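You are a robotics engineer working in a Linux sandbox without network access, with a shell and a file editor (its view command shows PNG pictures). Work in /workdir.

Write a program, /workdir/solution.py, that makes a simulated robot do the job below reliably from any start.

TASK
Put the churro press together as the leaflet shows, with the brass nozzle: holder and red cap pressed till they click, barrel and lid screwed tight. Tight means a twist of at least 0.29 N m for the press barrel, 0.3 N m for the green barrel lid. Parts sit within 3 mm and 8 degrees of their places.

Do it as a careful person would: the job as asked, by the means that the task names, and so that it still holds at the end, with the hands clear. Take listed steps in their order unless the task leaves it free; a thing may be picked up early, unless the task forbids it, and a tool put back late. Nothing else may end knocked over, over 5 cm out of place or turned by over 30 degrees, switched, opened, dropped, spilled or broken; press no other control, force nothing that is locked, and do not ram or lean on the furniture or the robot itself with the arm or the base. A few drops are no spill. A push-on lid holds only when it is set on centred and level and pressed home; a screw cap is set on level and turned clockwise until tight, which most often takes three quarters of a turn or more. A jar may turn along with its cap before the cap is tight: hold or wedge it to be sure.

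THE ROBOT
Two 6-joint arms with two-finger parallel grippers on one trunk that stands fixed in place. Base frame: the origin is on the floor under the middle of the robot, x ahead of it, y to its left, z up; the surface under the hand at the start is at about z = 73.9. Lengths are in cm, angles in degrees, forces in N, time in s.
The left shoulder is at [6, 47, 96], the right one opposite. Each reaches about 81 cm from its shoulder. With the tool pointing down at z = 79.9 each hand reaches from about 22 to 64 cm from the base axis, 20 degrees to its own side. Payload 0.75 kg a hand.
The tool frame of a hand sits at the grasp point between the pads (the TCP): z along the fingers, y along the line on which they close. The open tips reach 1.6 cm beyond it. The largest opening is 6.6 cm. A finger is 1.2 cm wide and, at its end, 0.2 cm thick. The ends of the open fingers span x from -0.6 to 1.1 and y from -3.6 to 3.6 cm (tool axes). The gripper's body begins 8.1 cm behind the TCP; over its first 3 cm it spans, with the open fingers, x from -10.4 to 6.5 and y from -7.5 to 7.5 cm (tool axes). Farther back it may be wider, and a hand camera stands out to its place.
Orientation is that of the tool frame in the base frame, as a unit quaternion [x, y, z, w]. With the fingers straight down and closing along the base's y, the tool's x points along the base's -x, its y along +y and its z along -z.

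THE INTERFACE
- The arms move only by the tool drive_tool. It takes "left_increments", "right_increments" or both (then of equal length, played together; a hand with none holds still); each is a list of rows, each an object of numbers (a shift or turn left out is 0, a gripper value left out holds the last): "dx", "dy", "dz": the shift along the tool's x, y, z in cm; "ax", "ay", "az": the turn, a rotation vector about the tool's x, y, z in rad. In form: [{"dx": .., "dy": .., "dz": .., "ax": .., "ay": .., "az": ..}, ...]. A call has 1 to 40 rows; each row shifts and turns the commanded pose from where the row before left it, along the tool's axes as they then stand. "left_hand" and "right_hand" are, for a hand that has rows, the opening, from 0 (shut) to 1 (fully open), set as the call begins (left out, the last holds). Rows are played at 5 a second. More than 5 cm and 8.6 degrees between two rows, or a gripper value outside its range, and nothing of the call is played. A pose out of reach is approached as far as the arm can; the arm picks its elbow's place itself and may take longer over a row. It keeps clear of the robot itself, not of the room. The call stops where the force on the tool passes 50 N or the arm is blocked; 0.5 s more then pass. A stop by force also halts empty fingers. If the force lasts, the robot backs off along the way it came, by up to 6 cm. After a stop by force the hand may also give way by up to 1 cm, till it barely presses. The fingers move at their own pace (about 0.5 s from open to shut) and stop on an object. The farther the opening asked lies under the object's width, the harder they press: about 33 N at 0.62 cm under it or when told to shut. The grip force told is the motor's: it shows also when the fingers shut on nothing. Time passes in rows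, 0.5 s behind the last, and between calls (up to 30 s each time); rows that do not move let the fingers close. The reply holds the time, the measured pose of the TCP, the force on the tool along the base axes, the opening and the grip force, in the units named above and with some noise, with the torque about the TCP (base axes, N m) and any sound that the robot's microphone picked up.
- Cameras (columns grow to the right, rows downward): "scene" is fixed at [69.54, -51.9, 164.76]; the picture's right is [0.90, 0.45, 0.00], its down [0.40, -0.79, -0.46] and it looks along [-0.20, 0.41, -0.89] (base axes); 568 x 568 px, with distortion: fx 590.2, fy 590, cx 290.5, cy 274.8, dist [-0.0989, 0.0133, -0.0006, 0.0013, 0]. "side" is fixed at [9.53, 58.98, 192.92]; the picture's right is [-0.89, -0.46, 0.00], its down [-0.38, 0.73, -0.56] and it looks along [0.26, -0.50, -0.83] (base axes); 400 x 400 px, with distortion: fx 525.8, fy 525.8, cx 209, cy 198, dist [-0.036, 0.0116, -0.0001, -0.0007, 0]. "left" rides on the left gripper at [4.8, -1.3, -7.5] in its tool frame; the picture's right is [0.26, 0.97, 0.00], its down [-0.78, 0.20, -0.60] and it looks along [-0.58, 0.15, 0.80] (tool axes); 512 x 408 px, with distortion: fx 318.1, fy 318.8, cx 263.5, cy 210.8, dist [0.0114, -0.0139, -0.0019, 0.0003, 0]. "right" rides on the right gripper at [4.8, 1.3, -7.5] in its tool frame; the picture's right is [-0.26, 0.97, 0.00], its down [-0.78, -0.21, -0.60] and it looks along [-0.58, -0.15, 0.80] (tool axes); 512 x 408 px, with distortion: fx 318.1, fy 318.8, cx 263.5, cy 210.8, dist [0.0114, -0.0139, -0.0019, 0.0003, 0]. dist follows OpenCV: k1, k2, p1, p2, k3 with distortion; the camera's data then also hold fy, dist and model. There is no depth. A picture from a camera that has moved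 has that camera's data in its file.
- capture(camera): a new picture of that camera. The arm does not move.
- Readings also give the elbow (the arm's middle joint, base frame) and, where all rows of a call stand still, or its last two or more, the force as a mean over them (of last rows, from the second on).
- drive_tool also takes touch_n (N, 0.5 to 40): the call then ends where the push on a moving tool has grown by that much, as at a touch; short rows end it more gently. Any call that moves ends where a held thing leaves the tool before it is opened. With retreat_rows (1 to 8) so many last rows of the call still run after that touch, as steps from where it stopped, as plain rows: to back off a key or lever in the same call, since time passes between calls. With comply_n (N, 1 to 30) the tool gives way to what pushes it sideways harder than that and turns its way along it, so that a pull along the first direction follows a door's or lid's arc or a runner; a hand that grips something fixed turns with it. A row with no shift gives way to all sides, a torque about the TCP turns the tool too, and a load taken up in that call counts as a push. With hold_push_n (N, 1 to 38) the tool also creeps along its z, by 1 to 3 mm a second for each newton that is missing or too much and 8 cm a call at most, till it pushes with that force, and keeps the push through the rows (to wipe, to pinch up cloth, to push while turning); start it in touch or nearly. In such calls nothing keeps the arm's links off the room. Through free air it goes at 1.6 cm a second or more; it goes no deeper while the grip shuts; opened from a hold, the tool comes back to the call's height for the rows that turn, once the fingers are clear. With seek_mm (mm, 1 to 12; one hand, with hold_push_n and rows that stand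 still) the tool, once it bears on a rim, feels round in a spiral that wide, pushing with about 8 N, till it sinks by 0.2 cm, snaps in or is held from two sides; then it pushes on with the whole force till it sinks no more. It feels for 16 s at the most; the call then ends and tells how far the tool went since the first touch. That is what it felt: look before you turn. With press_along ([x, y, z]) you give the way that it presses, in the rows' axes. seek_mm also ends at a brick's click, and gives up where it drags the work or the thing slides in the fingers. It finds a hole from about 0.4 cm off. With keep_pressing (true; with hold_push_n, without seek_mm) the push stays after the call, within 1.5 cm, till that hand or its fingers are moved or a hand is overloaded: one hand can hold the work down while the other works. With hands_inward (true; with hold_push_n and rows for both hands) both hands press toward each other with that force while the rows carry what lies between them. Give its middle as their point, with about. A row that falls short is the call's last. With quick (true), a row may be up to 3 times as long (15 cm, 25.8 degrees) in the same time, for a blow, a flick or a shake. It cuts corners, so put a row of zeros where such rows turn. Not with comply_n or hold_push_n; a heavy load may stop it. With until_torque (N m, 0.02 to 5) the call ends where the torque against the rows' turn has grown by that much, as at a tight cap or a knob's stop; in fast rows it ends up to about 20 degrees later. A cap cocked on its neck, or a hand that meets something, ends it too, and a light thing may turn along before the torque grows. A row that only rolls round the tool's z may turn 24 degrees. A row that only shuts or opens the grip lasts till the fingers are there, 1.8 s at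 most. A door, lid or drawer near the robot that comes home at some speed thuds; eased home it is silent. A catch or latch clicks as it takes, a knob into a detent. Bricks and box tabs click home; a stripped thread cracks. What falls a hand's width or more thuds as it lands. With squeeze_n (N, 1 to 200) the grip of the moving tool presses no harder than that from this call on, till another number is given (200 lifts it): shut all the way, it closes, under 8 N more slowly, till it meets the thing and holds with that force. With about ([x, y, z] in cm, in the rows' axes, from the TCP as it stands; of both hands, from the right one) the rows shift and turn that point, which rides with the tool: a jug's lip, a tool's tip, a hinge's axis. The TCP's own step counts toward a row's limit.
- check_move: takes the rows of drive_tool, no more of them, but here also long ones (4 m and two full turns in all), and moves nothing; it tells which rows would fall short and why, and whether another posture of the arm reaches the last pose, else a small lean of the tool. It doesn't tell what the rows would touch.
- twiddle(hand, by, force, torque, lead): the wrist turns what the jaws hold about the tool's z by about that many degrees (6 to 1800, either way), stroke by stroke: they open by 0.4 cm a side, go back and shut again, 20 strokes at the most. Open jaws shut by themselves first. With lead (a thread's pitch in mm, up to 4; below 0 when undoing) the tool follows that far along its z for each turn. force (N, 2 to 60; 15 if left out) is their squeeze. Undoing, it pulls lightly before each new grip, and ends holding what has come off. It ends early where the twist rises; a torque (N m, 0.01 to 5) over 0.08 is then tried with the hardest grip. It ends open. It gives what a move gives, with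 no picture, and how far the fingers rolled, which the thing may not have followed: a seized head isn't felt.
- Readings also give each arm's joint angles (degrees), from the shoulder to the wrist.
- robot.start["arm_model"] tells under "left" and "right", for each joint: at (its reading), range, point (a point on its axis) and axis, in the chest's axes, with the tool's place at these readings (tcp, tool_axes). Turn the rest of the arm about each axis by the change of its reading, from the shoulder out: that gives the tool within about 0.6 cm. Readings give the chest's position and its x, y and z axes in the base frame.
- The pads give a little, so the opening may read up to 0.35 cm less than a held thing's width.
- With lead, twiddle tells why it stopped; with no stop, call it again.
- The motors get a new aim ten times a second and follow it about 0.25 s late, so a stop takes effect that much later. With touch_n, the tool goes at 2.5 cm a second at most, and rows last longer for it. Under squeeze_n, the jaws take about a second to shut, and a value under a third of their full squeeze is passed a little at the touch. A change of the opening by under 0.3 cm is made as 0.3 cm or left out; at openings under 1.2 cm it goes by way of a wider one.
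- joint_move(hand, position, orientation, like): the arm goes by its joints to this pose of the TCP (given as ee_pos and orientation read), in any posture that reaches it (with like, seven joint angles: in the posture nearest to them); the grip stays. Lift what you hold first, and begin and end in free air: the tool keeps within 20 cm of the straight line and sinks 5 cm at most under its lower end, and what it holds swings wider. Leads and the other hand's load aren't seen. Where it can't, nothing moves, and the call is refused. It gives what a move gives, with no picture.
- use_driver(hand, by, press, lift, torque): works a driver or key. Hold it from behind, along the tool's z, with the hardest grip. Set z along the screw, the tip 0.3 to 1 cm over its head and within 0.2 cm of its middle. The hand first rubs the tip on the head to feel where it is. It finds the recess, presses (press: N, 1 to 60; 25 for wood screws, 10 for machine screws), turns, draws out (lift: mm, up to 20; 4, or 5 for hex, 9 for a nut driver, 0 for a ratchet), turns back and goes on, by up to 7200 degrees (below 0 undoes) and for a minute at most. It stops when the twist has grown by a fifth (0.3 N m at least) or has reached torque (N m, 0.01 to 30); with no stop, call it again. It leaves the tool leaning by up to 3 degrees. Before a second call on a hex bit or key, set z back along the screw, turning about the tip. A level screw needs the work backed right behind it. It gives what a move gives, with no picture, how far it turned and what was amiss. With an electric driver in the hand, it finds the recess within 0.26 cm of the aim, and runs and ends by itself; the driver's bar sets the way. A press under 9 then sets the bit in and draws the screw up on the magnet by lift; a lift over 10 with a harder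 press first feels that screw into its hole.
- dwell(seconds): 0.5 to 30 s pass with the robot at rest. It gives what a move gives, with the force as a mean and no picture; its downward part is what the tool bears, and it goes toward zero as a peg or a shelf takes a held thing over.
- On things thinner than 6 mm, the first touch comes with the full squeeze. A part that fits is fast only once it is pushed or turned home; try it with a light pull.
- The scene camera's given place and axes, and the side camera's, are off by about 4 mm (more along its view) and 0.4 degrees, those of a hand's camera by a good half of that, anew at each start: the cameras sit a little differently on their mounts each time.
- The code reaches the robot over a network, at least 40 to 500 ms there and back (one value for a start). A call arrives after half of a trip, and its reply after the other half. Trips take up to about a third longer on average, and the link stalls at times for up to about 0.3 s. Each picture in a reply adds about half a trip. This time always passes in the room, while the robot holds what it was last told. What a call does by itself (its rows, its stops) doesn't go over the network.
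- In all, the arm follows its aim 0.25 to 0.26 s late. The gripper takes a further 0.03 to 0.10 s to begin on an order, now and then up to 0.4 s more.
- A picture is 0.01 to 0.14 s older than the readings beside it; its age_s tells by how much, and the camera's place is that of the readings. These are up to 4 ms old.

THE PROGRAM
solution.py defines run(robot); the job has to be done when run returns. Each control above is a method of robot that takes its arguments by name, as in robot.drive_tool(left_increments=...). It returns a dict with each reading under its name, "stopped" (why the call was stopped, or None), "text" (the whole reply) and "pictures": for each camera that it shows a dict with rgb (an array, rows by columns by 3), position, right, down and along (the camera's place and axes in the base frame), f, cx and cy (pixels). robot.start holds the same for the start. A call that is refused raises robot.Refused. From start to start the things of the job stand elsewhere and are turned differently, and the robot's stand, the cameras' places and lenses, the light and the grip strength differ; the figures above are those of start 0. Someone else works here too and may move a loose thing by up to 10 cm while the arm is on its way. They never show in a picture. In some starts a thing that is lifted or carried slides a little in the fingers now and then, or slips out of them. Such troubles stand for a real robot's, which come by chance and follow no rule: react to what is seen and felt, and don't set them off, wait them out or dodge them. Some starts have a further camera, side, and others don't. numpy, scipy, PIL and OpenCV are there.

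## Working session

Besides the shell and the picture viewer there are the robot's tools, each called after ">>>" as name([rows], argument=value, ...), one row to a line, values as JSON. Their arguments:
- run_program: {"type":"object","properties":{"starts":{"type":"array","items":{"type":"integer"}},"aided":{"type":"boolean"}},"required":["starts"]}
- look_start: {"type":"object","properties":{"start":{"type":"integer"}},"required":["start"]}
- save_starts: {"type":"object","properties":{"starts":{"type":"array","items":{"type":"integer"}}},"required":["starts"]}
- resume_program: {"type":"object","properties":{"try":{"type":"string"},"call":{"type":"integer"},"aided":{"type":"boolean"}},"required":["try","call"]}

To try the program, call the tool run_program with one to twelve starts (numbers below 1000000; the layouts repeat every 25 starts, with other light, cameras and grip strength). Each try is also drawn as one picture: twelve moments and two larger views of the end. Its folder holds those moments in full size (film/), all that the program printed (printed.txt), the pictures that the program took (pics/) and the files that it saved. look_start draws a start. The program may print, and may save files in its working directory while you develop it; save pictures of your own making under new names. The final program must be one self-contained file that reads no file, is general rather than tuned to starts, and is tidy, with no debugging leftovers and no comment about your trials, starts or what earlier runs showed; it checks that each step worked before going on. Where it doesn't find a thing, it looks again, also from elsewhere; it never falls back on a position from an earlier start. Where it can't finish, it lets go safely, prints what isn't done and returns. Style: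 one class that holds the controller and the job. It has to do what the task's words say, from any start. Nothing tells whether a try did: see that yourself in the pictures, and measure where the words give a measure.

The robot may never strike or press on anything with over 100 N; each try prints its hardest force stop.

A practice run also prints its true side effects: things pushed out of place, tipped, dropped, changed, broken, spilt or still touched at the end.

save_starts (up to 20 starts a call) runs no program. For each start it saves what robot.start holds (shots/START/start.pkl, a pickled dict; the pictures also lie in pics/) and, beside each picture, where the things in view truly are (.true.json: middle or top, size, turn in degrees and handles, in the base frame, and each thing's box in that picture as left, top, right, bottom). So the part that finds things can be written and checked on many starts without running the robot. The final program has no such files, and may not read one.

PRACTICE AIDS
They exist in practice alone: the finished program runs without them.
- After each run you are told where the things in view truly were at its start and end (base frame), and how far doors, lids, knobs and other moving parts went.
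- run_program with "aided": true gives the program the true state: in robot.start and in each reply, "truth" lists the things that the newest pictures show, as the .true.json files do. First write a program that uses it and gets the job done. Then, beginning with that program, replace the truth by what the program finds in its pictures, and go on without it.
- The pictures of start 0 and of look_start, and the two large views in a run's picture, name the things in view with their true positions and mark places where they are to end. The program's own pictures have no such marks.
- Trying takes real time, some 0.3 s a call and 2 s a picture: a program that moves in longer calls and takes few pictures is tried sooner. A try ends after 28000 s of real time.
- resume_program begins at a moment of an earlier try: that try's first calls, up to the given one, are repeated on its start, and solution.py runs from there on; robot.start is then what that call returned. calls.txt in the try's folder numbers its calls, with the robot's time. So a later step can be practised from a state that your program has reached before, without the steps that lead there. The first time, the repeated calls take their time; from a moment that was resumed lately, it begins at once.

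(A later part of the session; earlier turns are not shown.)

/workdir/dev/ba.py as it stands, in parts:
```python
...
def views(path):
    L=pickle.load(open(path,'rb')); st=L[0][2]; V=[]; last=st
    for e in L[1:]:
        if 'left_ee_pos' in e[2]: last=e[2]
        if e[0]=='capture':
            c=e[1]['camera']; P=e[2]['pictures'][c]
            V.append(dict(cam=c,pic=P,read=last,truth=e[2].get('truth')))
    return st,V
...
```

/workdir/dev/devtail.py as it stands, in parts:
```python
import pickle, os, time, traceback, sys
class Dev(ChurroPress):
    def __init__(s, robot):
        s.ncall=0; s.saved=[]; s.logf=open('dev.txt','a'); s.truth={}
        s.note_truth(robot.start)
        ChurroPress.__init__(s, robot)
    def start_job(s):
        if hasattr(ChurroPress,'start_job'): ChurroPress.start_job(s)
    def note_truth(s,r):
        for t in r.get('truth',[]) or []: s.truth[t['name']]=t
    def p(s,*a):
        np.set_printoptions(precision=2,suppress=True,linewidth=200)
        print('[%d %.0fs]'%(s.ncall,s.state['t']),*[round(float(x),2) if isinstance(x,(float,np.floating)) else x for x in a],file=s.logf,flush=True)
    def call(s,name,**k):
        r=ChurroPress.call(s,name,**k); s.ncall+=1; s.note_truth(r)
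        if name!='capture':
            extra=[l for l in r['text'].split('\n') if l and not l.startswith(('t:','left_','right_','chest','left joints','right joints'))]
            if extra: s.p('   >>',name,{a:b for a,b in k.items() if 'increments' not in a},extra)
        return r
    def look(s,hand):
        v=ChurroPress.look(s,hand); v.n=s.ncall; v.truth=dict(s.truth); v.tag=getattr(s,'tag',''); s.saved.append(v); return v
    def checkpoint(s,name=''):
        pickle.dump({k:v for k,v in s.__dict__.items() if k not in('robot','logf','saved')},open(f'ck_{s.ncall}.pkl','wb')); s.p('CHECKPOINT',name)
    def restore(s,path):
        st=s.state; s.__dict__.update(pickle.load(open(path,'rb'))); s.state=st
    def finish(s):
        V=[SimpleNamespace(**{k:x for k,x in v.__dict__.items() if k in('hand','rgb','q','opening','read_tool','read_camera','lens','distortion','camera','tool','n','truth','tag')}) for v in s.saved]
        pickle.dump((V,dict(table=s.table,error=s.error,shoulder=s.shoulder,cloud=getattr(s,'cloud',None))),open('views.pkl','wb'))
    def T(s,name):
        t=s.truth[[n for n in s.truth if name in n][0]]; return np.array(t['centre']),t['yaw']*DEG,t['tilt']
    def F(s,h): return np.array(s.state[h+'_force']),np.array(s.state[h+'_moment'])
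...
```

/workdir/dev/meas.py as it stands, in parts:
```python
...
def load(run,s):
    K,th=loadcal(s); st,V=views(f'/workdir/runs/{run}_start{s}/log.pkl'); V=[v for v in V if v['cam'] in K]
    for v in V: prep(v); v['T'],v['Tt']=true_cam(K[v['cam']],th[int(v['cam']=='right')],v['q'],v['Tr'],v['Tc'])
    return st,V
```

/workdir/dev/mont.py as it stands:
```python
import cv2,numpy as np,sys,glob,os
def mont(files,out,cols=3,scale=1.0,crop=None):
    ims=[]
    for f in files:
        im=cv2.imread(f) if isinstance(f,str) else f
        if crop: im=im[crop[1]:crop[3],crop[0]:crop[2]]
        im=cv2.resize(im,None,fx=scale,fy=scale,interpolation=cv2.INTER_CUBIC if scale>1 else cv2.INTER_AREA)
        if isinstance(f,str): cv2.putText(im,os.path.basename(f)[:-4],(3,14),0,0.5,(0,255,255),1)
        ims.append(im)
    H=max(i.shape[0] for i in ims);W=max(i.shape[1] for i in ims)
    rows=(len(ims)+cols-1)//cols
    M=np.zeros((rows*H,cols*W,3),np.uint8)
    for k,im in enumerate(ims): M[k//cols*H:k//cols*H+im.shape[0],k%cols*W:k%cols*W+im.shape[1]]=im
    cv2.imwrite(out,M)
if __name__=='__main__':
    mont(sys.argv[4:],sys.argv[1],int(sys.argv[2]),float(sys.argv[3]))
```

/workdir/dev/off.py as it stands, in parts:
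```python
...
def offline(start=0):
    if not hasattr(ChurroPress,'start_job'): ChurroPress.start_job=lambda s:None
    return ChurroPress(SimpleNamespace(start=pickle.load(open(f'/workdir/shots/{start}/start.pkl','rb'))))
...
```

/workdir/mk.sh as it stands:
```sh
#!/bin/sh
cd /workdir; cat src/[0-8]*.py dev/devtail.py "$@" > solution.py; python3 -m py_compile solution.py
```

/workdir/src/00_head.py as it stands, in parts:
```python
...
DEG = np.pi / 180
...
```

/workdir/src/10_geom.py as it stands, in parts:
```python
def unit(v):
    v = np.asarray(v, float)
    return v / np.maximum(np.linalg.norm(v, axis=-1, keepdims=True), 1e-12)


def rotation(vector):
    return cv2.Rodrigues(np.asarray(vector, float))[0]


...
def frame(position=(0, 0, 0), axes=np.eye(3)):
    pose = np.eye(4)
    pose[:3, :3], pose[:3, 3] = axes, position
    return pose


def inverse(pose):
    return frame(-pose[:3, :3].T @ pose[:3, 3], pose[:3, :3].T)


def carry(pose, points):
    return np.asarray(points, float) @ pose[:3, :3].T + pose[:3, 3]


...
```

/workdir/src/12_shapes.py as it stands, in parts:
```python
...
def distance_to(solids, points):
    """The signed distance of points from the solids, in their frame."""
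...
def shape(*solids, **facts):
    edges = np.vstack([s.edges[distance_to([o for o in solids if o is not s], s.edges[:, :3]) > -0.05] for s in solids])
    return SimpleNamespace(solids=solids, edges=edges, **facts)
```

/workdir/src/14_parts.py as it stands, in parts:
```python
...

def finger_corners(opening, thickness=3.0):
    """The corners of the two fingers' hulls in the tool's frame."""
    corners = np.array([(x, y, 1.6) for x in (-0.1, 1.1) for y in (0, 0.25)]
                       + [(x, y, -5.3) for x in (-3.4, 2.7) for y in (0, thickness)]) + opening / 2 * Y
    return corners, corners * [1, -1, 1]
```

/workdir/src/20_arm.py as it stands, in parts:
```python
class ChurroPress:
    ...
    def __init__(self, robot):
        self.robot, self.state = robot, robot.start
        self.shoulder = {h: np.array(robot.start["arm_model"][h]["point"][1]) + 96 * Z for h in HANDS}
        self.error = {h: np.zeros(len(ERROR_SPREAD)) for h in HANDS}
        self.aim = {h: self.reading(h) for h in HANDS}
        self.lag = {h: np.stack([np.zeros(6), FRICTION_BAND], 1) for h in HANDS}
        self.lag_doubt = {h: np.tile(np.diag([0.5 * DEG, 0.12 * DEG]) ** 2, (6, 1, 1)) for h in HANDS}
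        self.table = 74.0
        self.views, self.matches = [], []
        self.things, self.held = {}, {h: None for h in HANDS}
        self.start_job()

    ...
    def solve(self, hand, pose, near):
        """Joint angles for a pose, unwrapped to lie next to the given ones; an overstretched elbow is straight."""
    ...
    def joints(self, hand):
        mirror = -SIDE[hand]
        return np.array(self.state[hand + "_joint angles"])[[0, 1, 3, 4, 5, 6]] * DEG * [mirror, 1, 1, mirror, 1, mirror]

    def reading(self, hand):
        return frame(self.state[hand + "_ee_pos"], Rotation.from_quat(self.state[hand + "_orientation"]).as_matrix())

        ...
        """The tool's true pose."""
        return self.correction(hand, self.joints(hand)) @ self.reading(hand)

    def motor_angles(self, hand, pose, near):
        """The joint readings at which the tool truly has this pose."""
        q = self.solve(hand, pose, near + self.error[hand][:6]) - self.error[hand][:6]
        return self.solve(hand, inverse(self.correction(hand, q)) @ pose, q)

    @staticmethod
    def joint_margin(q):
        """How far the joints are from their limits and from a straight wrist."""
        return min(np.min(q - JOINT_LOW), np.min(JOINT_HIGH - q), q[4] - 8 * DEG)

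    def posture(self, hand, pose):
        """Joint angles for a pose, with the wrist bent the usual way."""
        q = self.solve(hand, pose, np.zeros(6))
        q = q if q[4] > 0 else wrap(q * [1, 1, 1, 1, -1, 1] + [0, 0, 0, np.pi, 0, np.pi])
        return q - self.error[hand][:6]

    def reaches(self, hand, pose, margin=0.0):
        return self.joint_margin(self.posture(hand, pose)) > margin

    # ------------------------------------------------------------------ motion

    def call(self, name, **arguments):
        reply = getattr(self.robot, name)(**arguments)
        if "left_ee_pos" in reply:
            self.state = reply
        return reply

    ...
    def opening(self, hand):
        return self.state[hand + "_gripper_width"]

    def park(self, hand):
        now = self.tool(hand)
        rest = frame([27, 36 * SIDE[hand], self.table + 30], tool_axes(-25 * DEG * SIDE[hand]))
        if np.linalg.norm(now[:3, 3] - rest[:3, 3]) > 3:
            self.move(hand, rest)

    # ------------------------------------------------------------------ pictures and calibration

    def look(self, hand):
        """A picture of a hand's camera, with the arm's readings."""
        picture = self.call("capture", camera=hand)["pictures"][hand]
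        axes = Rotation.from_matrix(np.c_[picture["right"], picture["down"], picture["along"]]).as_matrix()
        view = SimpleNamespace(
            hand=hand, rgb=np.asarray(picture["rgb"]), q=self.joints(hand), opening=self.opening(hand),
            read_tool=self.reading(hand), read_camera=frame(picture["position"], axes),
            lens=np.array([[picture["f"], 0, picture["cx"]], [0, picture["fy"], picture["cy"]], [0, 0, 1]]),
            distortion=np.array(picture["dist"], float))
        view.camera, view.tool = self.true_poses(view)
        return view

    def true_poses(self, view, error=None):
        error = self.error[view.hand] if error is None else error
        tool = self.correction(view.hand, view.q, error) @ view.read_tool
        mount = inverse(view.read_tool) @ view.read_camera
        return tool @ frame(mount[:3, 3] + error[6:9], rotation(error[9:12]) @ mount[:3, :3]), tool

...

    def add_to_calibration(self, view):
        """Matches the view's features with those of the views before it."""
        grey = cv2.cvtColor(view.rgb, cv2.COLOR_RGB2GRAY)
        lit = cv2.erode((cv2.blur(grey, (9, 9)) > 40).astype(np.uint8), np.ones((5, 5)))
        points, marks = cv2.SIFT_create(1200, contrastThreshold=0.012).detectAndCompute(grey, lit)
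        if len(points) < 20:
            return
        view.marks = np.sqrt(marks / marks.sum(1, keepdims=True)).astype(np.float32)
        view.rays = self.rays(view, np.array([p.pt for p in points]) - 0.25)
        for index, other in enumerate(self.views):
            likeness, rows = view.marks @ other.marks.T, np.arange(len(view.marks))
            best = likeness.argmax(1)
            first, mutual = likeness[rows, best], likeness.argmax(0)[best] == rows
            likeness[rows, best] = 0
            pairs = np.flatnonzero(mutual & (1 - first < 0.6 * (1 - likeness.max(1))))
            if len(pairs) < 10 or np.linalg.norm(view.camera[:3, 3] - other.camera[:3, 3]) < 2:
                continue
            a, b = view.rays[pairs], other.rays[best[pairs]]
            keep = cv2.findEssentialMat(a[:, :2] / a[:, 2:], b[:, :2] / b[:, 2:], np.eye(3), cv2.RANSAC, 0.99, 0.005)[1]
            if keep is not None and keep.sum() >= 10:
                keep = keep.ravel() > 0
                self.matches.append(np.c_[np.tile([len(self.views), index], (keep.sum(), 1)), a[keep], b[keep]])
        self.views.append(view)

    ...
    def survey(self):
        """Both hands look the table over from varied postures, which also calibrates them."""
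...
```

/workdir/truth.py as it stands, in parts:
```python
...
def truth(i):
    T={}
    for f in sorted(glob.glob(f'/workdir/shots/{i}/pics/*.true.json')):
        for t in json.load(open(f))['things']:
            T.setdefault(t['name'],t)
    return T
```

View /workdir/pics/m1.png

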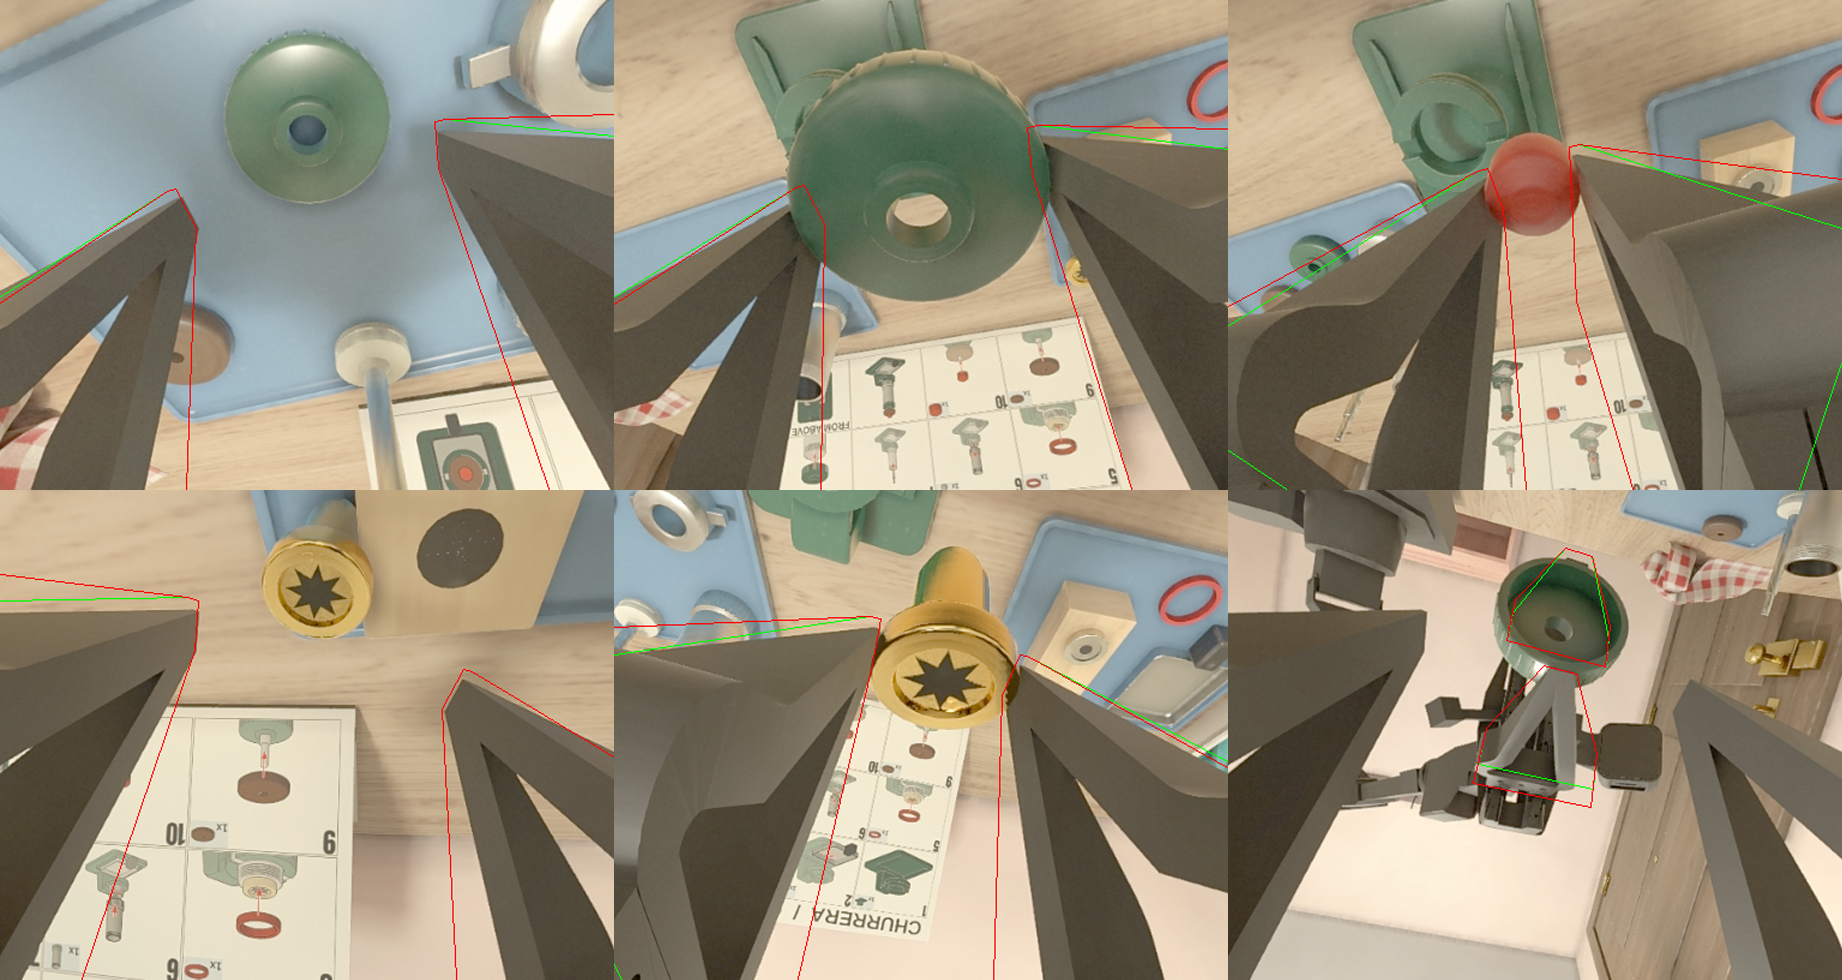

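```bash
cd /workdir; python3 - <<'EOF'
import re
s=open('src/14_parts.py').read()
s=s[:s.index('def finger_corners')]+'''def finger_corners(opening):
    """The corners of the two fingers' hulls in the tool's frame."""
    corners = np.array([(x, y, 1.6) for x in (-0.1, 1.1) for y in (0, 0.25)]
                       + [(x, y, -5.3) for x in (-3.4, 2.6) for y in (0.4, 2.4)]) + opening / 2 * Y
    return corners, corners * [1, -1, 1]
'''
open('src/14_parts.py','w').write(s)
s=open('src/20_arm.py').read()
a=s.index('    # ------------------------------------------------------------------ pictures and calibration')
open('src/20_arm.py','w').write(s[:a].rstrip('\n')+'\n')
c='\n'+s[a:]
a=c.index('    def look(self');b=c.index('    def true_poses')
c=c[:a]+'''    def look(self, hand):
        """A picture of a hand's camera, without its lens's distortion, with the arm's readings."""
        picture = self.call("capture", camera=hand)["pictures"][hand]
        axes = Rotation.from_matrix(np.c_[picture["right"], picture["down"], picture["along"]]).as_matrix()
        lens = np.array([[picture["f"], 0, picture["cx"]], [0, picture["fy"], picture["cy"]], [0, 0, 1]])
        rgb = np.asarray(picture["rgb"])
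        maps = cv2.initUndistortRectifyMap(lens, np.array(picture["dist"], float), None, lens, rgb.shape[1::-1], cv2.CV_32F)
        view = SimpleNamespace(
            hand=hand, rgb=cv2.remap(rgb, *maps, cv2.INTER_CUBIC, borderMode=cv2.BORDER_REPLICATE), lens=lens,
            q=self.joints(hand), opening=self.opening(hand), read_tool=self.reading(hand),
            read_camera=frame(picture["position"], axes))
        view.camera, view.tool = self.true_poses(view)
        self.develop(view)
        return view

'''+c[b:]
a=c.index('    @staticmethod\n    def project');b=c.index('    def add_to_calibration')
c=c[:a]+'''    @staticmethod
    def project(view, points):
        """Pixels of points; those behind the camera land far outside the picture."""
        local = (points - view.camera[:3, 3]) @ (view.camera[:3, :3] @ view.lens.T)
        return np.where(local[..., 2:] > 0.5, local[..., :2] / np.maximum(local[..., 2:], 0.5), -1e4)

    @staticmethod
    def rays(view, pixels):
        """Directions of pixels in the camera's own frame."""
        return unit(np.c_[pixels, np.ones(len(pixels))] @ np.linalg.inv(view.lens).T)

'''+c[b:]
open('src/30_calib.py','w').write(c)
EOF
cat > src/40_fit.py <<'EOF'

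    # ------------------------------------------------------------------ fitting shapes to pictures

    def develop(self, view):
        """Adds to a view its colour gradients, as a tensor in units of the grain, and where the fingers leave it clear."""
        tone = cv2.GaussianBlur(np.sqrt(view.rgb / np.float32(255)), (0, 0), 0.7)
        dx, dy = cv2.Scharr(tone, -1, 1, 0), cv2.Scharr(tone, -1, 0, 1)
        tensor = np.dstack([(dx * dx).sum(2), (dx * dy).sum(2), (dy * dy).sum(2)])
        view.clear = np.zeros(tone.shape[:2], np.uint8)
        view.clear[4:-4, 4:-4] = 1
        for corners in finger_corners(view.opening):
            hull = cv2.convexHull(self.project(view, carry(view.tool, corners)).astype(np.int32))
            cv2.fillConvexPoly(view.clear, hull, 0)
        grain = np.percentile((tensor[..., 0] + tensor[..., 2])[view.clear > 0], 30)
        view.tensor = tensor / np.float32(0.05 + 4 * grain)

    @staticmethod
    def at_pixels(picture, pixels):
        """The picture's values at the pixels, or zero outside it."""
        pixels = pixels.astype(np.float32)
        return cv2.remap(picture, pixels, None, cv2.INTER_NEAREST) if pixels.ndim == 3 \
            else cv2.remap(picture, pixels[None], None, cv2.INTER_NEAREST)[0]

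    @staticmethod
    def outline(part, eye):
        """The pieces of edge that stand out when a part is seen from this place in its frame."""
        sight = eye - part.edges[:, :3]
        one, two = (sight * part.edges[:, 6:9]).sum(1) > 0, (sight * part.edges[:, 9:12]).sum(1) > 0
        return part.edges[(one != two) | (one & (part.edges[:, 12] > 0))]

    def hidden(self, points, eye, scene):
        """Which points the things of the scene, pairs of a name and a pose, hide from the eye."""
        hidden = np.zeros(len(points), bool)
        for name, pose in scene:
            local, solids = carry(inverse(pose), points), self.parts[name].solids
            way, gone, left = unit(carry(inverse(pose), eye) - local), np.full(len(points), 0.15), np.flatnonzero(~hidden)
            while len(left):
                gap = distance_to(solids, local[left] + way[left] * gone[left, None])
                hidden[left[gap < -0.04]] = True
                gone[left] += np.maximum(gap, 0.15)
                left = left[(gap >= -0.04) & (gone[left] < np.minimum(np.linalg.norm(eye - points[left], axis=1), 25))]
        return hidden

    def evidence(self, name, pose, view, scene, reach):
        """For each piece of edge in sight: the picture's edges across it, within reach in pixels, how far it moves
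        across when the part is shifted or turned about its middle, and how much it counts."""
        part, eye = self.parts[name], view.camera[:3, 3]
        edges = self.outline(part, carry(inverse(pose), eye))
        points, tangents = carry(pose, edges[:, :3]), edges[:, 3:6] @ pose[:3, :3].T
        seen = self.at_pixels(view.clear, self.project(view, points)) > 0
        seen[seen] = ~self.hidden(points[seen], eye, [(name, pose), *scene])
        if seen.sum() < 8:
            return None
        points, pixels = points[seen], self.project(view, points[seen])
        along = (self.project(view, points + 0.01 * tangents[seen]) - pixels) * 100
        across = unit(along) @ [[0, 1], [-1, 0]]
        shift = np.stack([((self.project(view, points + 0.01 * axis) - pixels) * across).sum(1) * 100 for axis in (X, Y, Z)], 1)
        spots = pixels[:, None] + across[:, None] * np.arange(-reach, reach + 0.1, 0.5)[:, None]
        tensor = cv2.remap(view.tensor, spots.astype(np.float32), None, cv2.INTER_CUBIC)
        u, v = across[:, :1], across[:, 1:]
        power = np.maximum(tensor[..., 0] * u * u + 2 * tensor[..., 1] * u * v + tensor[..., 2] * v * v, 0)
        peak = (power > np.roll(power, 1, 1)) & (power >= np.roll(power, -1, 1)) & (self.at_pixels(view.clear, spots) > 0)
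        aligned = np.clip(power / (np.abs(tensor[..., 0] + tensor[..., 2]) + 1e-6), 0, 1) ** 8
        return SimpleNamespace(
            pixels=pixels, peaks=(peak * aligned * power / (power + 1))[:, 1:-1],
            slopes=np.c_[shift, np.cross(points - carry(pose, part.middle), shift)],
            weight=np.linalg.norm(along, axis=1) / np.linalg.norm(shift, axis=1))

    def fit(self, name, pose, views, doubt, scene=(), search=0.0):
        """Fits a part's edges to the views. Its pose is known within doubt: three shifts and three turns, in base axes.

        With search, the best level shift up to that far is taken first. The result tells the pose, the share of
        the edges that the pictures bear out, and how many pieces were in sight."""
        middle, moved, doubt = self.parts[name].middle, np.zeros(6), np.maximum(doubt, 1e-5)
        for blurs in ((2.0, 1.5, 1.2), (1.2, 1.0, 0.8), (0.8, 0.7, 0.7)):
            nearest = min(np.linalg.norm(view.camera[:3, 3] - carry(pose, middle)) for view in views)
            reach = int(4 * blurs[0] + 400 * search / nearest)
            found = [e for e in (self.evidence(name, pose, view, scene, reach) for view in views) if e]
            if not found:
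                return SimpleNamespace(pose=pose, score=0.0, count=0)
            peaks, slopes, weight = (np.concatenate([getattr(e, key) for e in found]) for key in ("peaks", "slopes", "weight"))
            offsets, step = np.arange(-reach, reach + 0.1, 0.5)[1:-1], np.zeros(6)
            if search:
                bell = np.exp(-0.5 * (np.arange(-12, 13)[None] / 3.5) ** 2)
                near, span = np.minimum(cv2.filter2D(peaks, -1, bell), 1), np.arange(-search, search + 1e-6, nearest / 250)
                steps = np.array(list(itertools.product(span, span)))
                columns = np.clip((steps @ slopes[:, :2].T - offsets[0]) * 2 + 0.5, 0, len(offsets) - 1).astype(int)
                step[:2] = steps[np.argmax(near[np.arange(len(near)), columns] @ weight)]
                moved, search = -step, 0.0
            for blur in np.repeat(blurs, 3):
                pull = peaks * np.exp(-0.5 * ((offsets - (slopes @ step)[:, None]) / blur) ** 2)
                support = pull.sum(1)
                trust = weight * support / (support + 0.15) / (2 * blur) ** 2
                normal = slopes.T @ (slopes * trust[:, None]) + np.diag(doubt ** -2)
                step = np.linalg.solve(normal, slopes.T @ (trust * (pull @ offsets) / (support + 1e-9)) - moved / doubt ** 2)
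            centre, turn = carry(pose, middle), rotation(step[3:])
            pose, moved = frame(centre + step[:3] - turn @ centre, turn) @ pose, moved + step
        borne_out = (peaks * np.exp(-0.5 * ((offsets - (slopes @ step)[:, None]) / 1.2) ** 2)).max(1)
        return SimpleNamespace(pose=pose, score=borne_out @ weight / weight.sum(), count=len(weight))
EOF
sed -i 's/    return SimpleNamespace(solids=solids, edges=edges, \*\*facts)/    return SimpleNamespace(solids=solids, edges=edges, middle=(edges[:, :3].min(0) + edges[:, :3].max(0)) \/ 2, **facts)/' src/12_shapes.py
sed -i 's/        self.things, self.held = {}, {h: None for h in HANDS}/        self.parts, self.things, self.held = press_parts(), {}, {h: None for h in HANDS}/' src/20_arm.py
cat >> dev/off.py <<'EOF'
def loadviews(run,develop=True):
    V,info=pickle.load(open(run+'/views.pkl','rb')); d=offline(); d.table=info['table']; d.error=info['error']; d.cloud=info['cloud']
    for v in V:
        v.camera,v.tool=d.true_poses(v)
        if hasattr(v,'distortion'):
            m=cv2.initUndistortRectifyMap(v.lens,v.distortion,None,v.lens,v.rgb.shape[1::-1],cv2.CV_32F); v.rgb=cv2.remap(v.rgb,*m,cv2.INTER_CUBIC,borderMode=cv2.BORDER_REPLICATE); del v.distortion
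        if develop: d.develop(v)
    return d,V
NAMES=dict(stand='green press stand',pan='drip pan',holder='nozzle holder',nozzle='brass star nozzle',seal='red seal ring',barrel='press barrel',plunger='plunger',lid='green barrel lid',disc='wooden palm disc',cap='red end cap',decoy='plain steel nozzle',left_tray='nozzle tray',right_tray='plunger tray')
def truepose(truth,n):
    t=truth[NAMES[n]]; R=rotation(Z*(t['yaw']+90)*DEG); c=np.array(t['centre'])
    return frame(c-Z*t['size'][2]/2+R@{'stand':-X,'pan':1.8*X}.get(n,0*X),R)
def overlay(d,v,n,pose,scene=(),size=300,margin=1.2,gain=1.8):
    part=d.parts[n]; e=d.evidence(n,pose,v,scene,4)
    px=d.project(v,carry(pose,part.edges[:,:3])) if e is None else e.pixels
    c=(px.min(0)+px.max(0))/2; k=size/(np.ptp(px,axis=0).max()*margin+6)
    M=np.array([[k,0,size/2-k*c[0]],[0,k,size/2-k*c[1]]]); im=cv2.warpAffine(v.rgb[...,::-1],M,(size,size),flags=cv2.INTER_CUBIC)
    im=np.clip(255*(im/255.)**(1/gain),0,255).astype(np.uint8).copy()
    if e is not None:
        for p,s in zip(px,e.peaks[:,5:10].max(1)): cv2.circle(im,tuple(np.round((M@[*p,1])*16).astype(int)),16,(255,0,255) if s>.3 else (0,255,255),-1,cv2.LINE_AA,4)
    return im
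EOF
cat > /tmp/a.py <<'EOF'
exec(open('/workdir/dev/off.py').read())
import time
d,V=loadviews('runs/011_start0'); V=V+loadviews('runs/010_start0')[1]
ims=[]
for n,tag in(('holder','holder'),('lid','lid'),('disc','disc'),('cap','end cap'),('barrel','press barrel'),('plunger','plunger'),('nozzle','brass')):
    for k in('above','held'):
        v=[v for v in V if v.tag==tag+' '+k][-1 if n=='disc' else 0]; P=truepose(v.truth,n); t0=time.time()
        f=d.fit(n,P,[v],[.5,.5,.2,.05,.05,.1 if n=='holder' else 0],search=.6)
        print(n,k,f.pose[:3,3]-P[:3,3],f.pose[:2,2]/DEG,round(f.score,2),f.count,round(time.time()-t0,2),(inverse(v.tool)@f.pose)[:3,3] if k=='held' else '')
        ims.append(overlay(d,v,n,f.pose,size=370))
mont(ims,'pics/m1.png',5)
EOF
python3 /tmp/a.py
```

```text
holder above [-0.44 -0.12 -0.16] [-0.11 -0.18] 0.73 241 0.02 
holder held [-0.25 -0.02 -0.07] [-0.61  0.5 ] 0.6 200 0.02 [0.1  0.04 3.33]
lid above [-0.37 -0.08 -0.04] [-2.7   0.33] 0.53 260 0.01 
lid held [-0.29 -0.08  0.01] [-1.41  1.02] 0.51 223 0.01 [0.54 0.06 1.57]
disc above [-0.48 -0.18  0.31] [-4.83  4.68] 0.48 182 0.01 
disc held [-0.22 -0.03 -0.07] [-1.95  0.85] 0.52 164 0.01 [0.55 0.01 1.69]
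cap above [-0.55  0.39  0.  ] [ 0.12 -0.44] 0.14 66 0.01 
cap held [-0.26 -0.05  0.02] [0.32 1.87] 0.59 40 0.01 [ 0.62 -0.01  1.61]
barrel above [-0.53 -0.15 -0.15] [0.64 0.18] 0.72 195 0.01 
barrel held [-0.61  0.18  0.08] [0.01 0.04] 0.52 150 0.01 [4.34 0.24 8.79]
plunger above [-0.37 -0.12 -0.16] [0.49 0.08] 0.53 128 0.01 
plunger held [-0.15 -0.19 -0.03] [-0.79  1.22] 0.68 123 0.01 [ 4.6  -0.01 10.07]
nozzle above [-0.35 -0.14  0.03] [-0.47 -2.95] 0.56 146 0.01 
nozzle held [-0.41 -0.1  -0.02] [ 0.17 -0.34] 0.62 130 0.01 [1.74 0.01 5.43]
```

View /workdir/pics/m1.png

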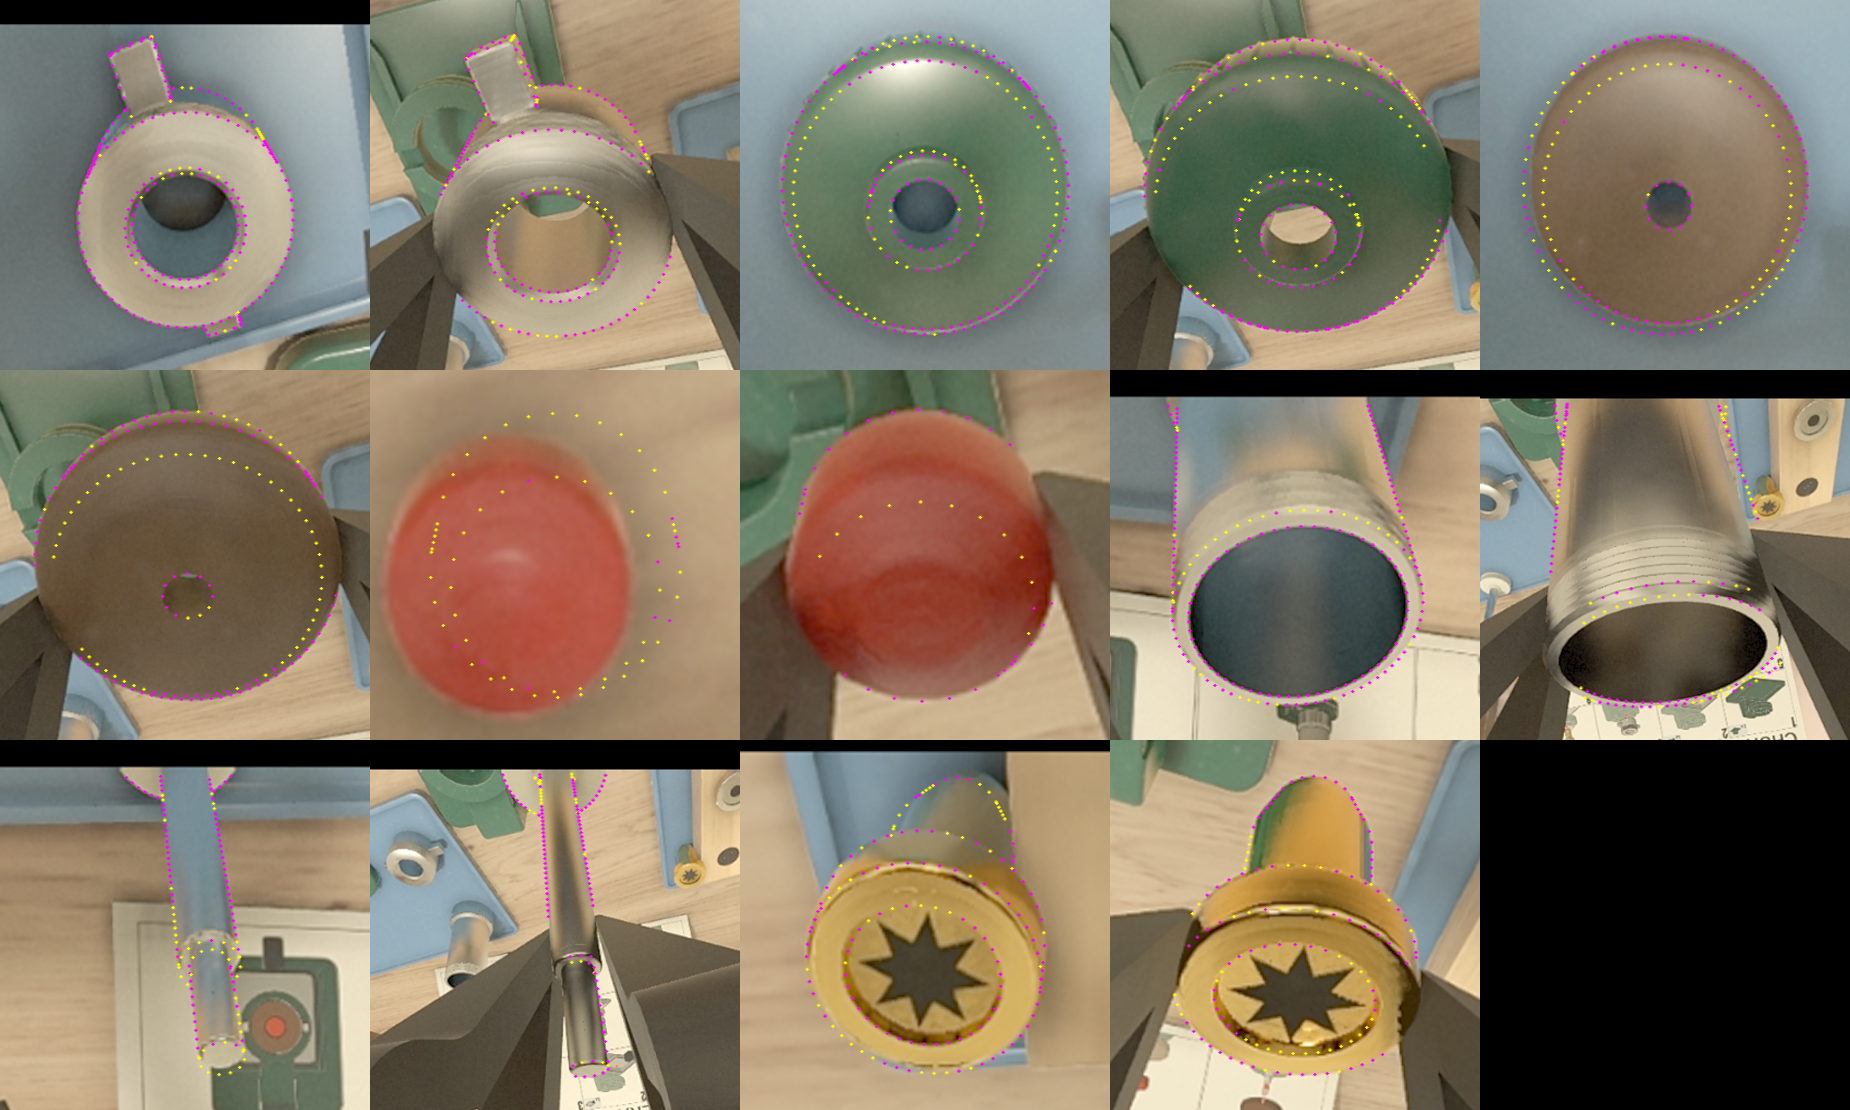

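```bash
cd /workdir; cat > /tmp/a.py <<'EOF'
import json,glob,cv2,numpy as np,collections,sys
sys.path.insert(0,'dev'); from mont import mont
np.set_printoptions(precision=2,suppress=True,linewidth=200)
S=collections.defaultdict(list); crops=collections.defaultdict(list)
for f in sorted(glob.glob('shots/*/pics/*_[lr][ei]*.true.json')):
    im=cv2.imread(f.replace('.true.json','.png'))
    for t in json.load(open(f))['things']:
        b=t.get('box')
        if not b or b[0]<3 or b[1]<3 or b[2]>508 or b[3]>150: continue
        b=np.array(b).astype(int); crops[t['name']].append(cv2.resize(im[max(b[1]-4,0):b[3]+4,max(b[0]-4,0):b[2]+4],(64,64),interpolation=cv2.INTER_CUBIC))
rows=[]
for n,c in crops.items():
    print(n,len(c))
    if any(k in n for k in('napkin','leaf','tub','shirt')): continue
    c=(c+[np.zeros((64,64,3),np.uint8)]*24)[:24]; rows.append(np.hstack(c))
cv2.imwrite('pics/m1.png',np.vstack(rows))
mont([f'shots/{i}/pics/000_scene.png' for i in range(1,19)],'pics/m2.png',6,.5)
EOF
python3 /tmp/a.py | tr '\n' ';'
```

```text
nozzle holder 23;green barrel lid 8;red end cap 24;red seal ring 5;plain steel nozzle 1;
```

View /workdir/pics/m1.png

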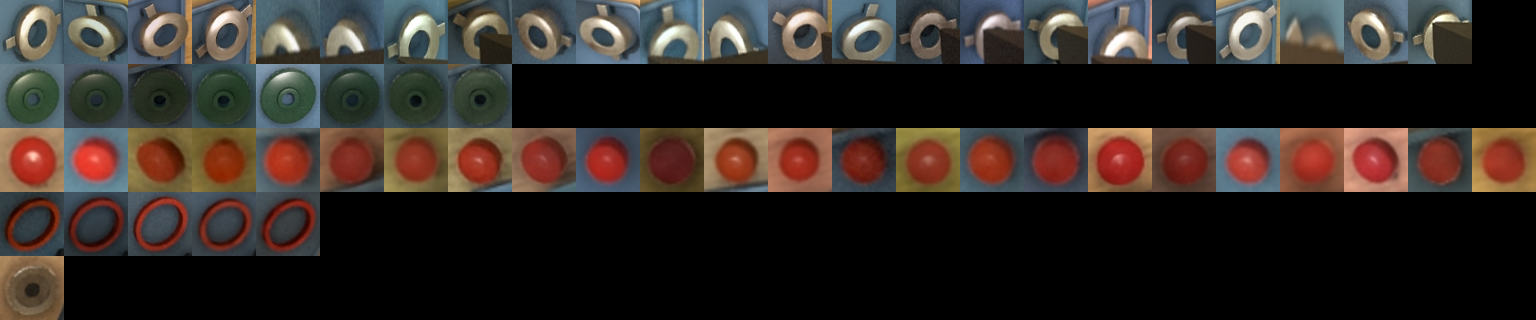

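View /workdir/pics/m2.png

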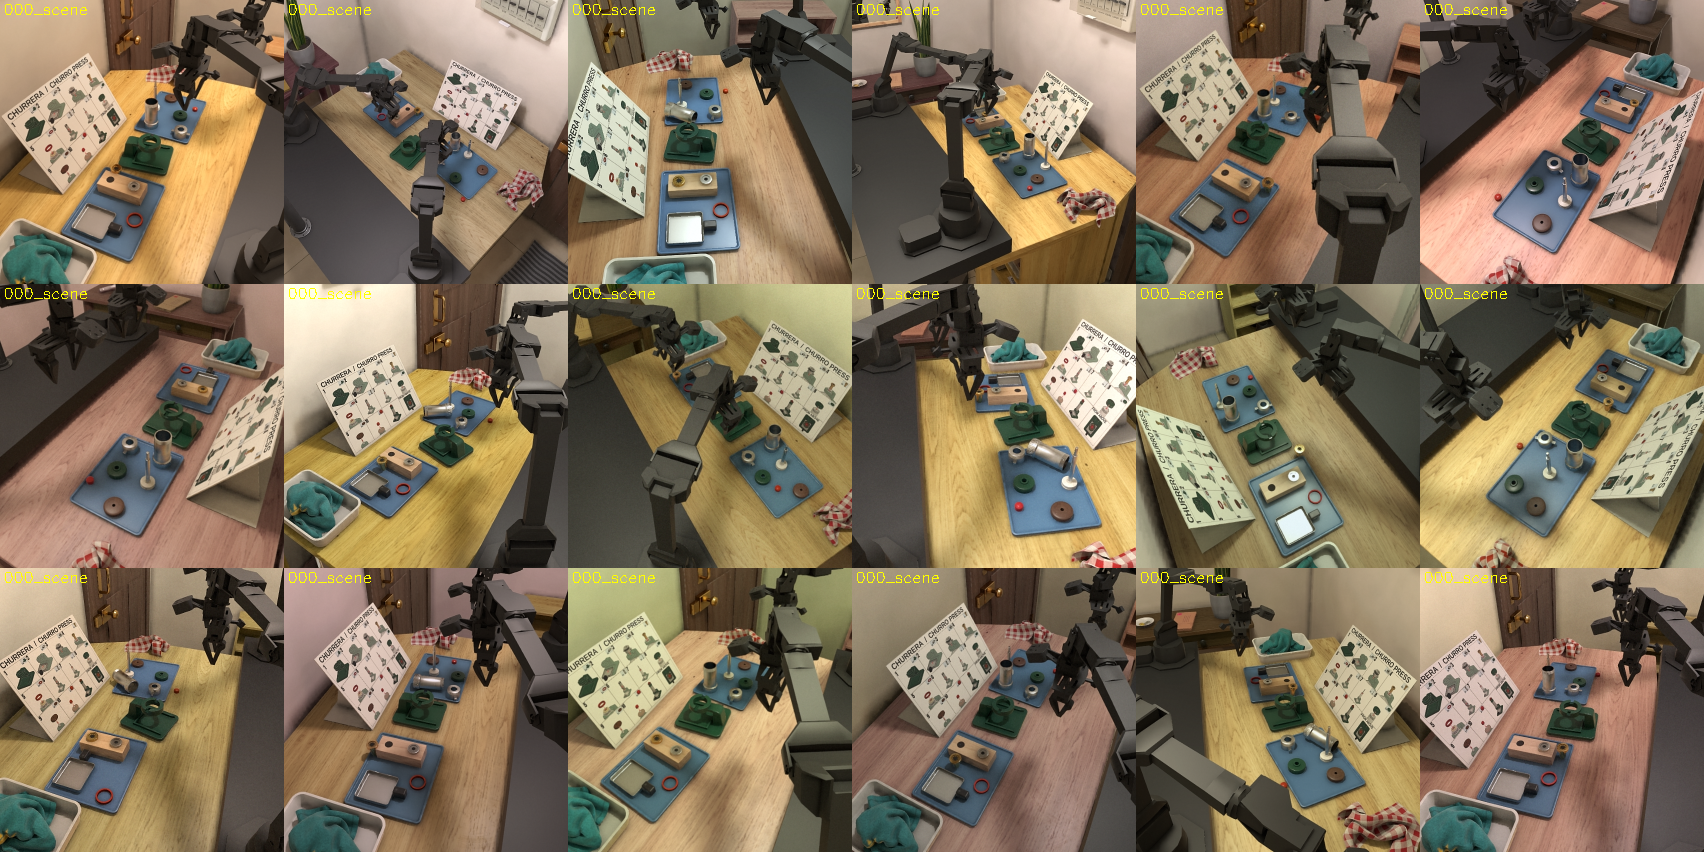

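```bash
cd /workdir; python3 - <<'EOF'
s=open('dev/devtail.py').read()
s=s.replace("""        pickle.dump({k:v for k,v in s.__dict__.items() if k not in('robot','logf','saved')},open(f'ck_{s.ncall}.pkl','wb')); s.p('CHECKPOINT',name)""",
"""        D={k:v for k,v in s.__dict__.items() if k not in('robot','logf','saved','parts')}
        for k in('views','overview'):
            if k in D: D[k]=[light(v) for v in D[k]]
        D['matches']=[]
        pickle.dump(D,open(f'ck_{s.ncall}.pkl','wb')); s.p('CHECKPOINT',name)""")
s=s.replace("s.state=st\n","s.state=st\n        for v in s.views: s.develop(v)\n")
s=s.replace("""        V=[SimpleNamespace(**{k:x for k,x in v.__dict__.items() if k in('hand','rgb','q','opening','read_tool','read_camera','lens','distortion','camera','tool','n','truth','tag')}) for v in s.saved]
        pickle.dump((V,""","""        pickle.dump((s.saved,""")
s=s.replace("s.saved.append(v); return v","s.saved.append(light(v)); return v")
s=s.replace("class Dev(","""def light(v): return SimpleNamespace(**{k:x for k,x in v.__dict__.items() if k in('hand','rgb','q','opening','read_tool','read_camera','lens','camera','tool','n','truth','tag')})
class Dev(""")
open('dev/devtail.py','w').write(s)
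EOF
cat > dev/e9.py <<'EOF'
def experiment(d):
    d.tag='survey'; d.survey(); d.p(d.table,len(d.cloud)); d.checkpoint()
EOF
./mk.sh dev/e9.py; df -h /workdir | tail -1
```

```text
/dev/vda        252G  2.1G   80G   3% /
```

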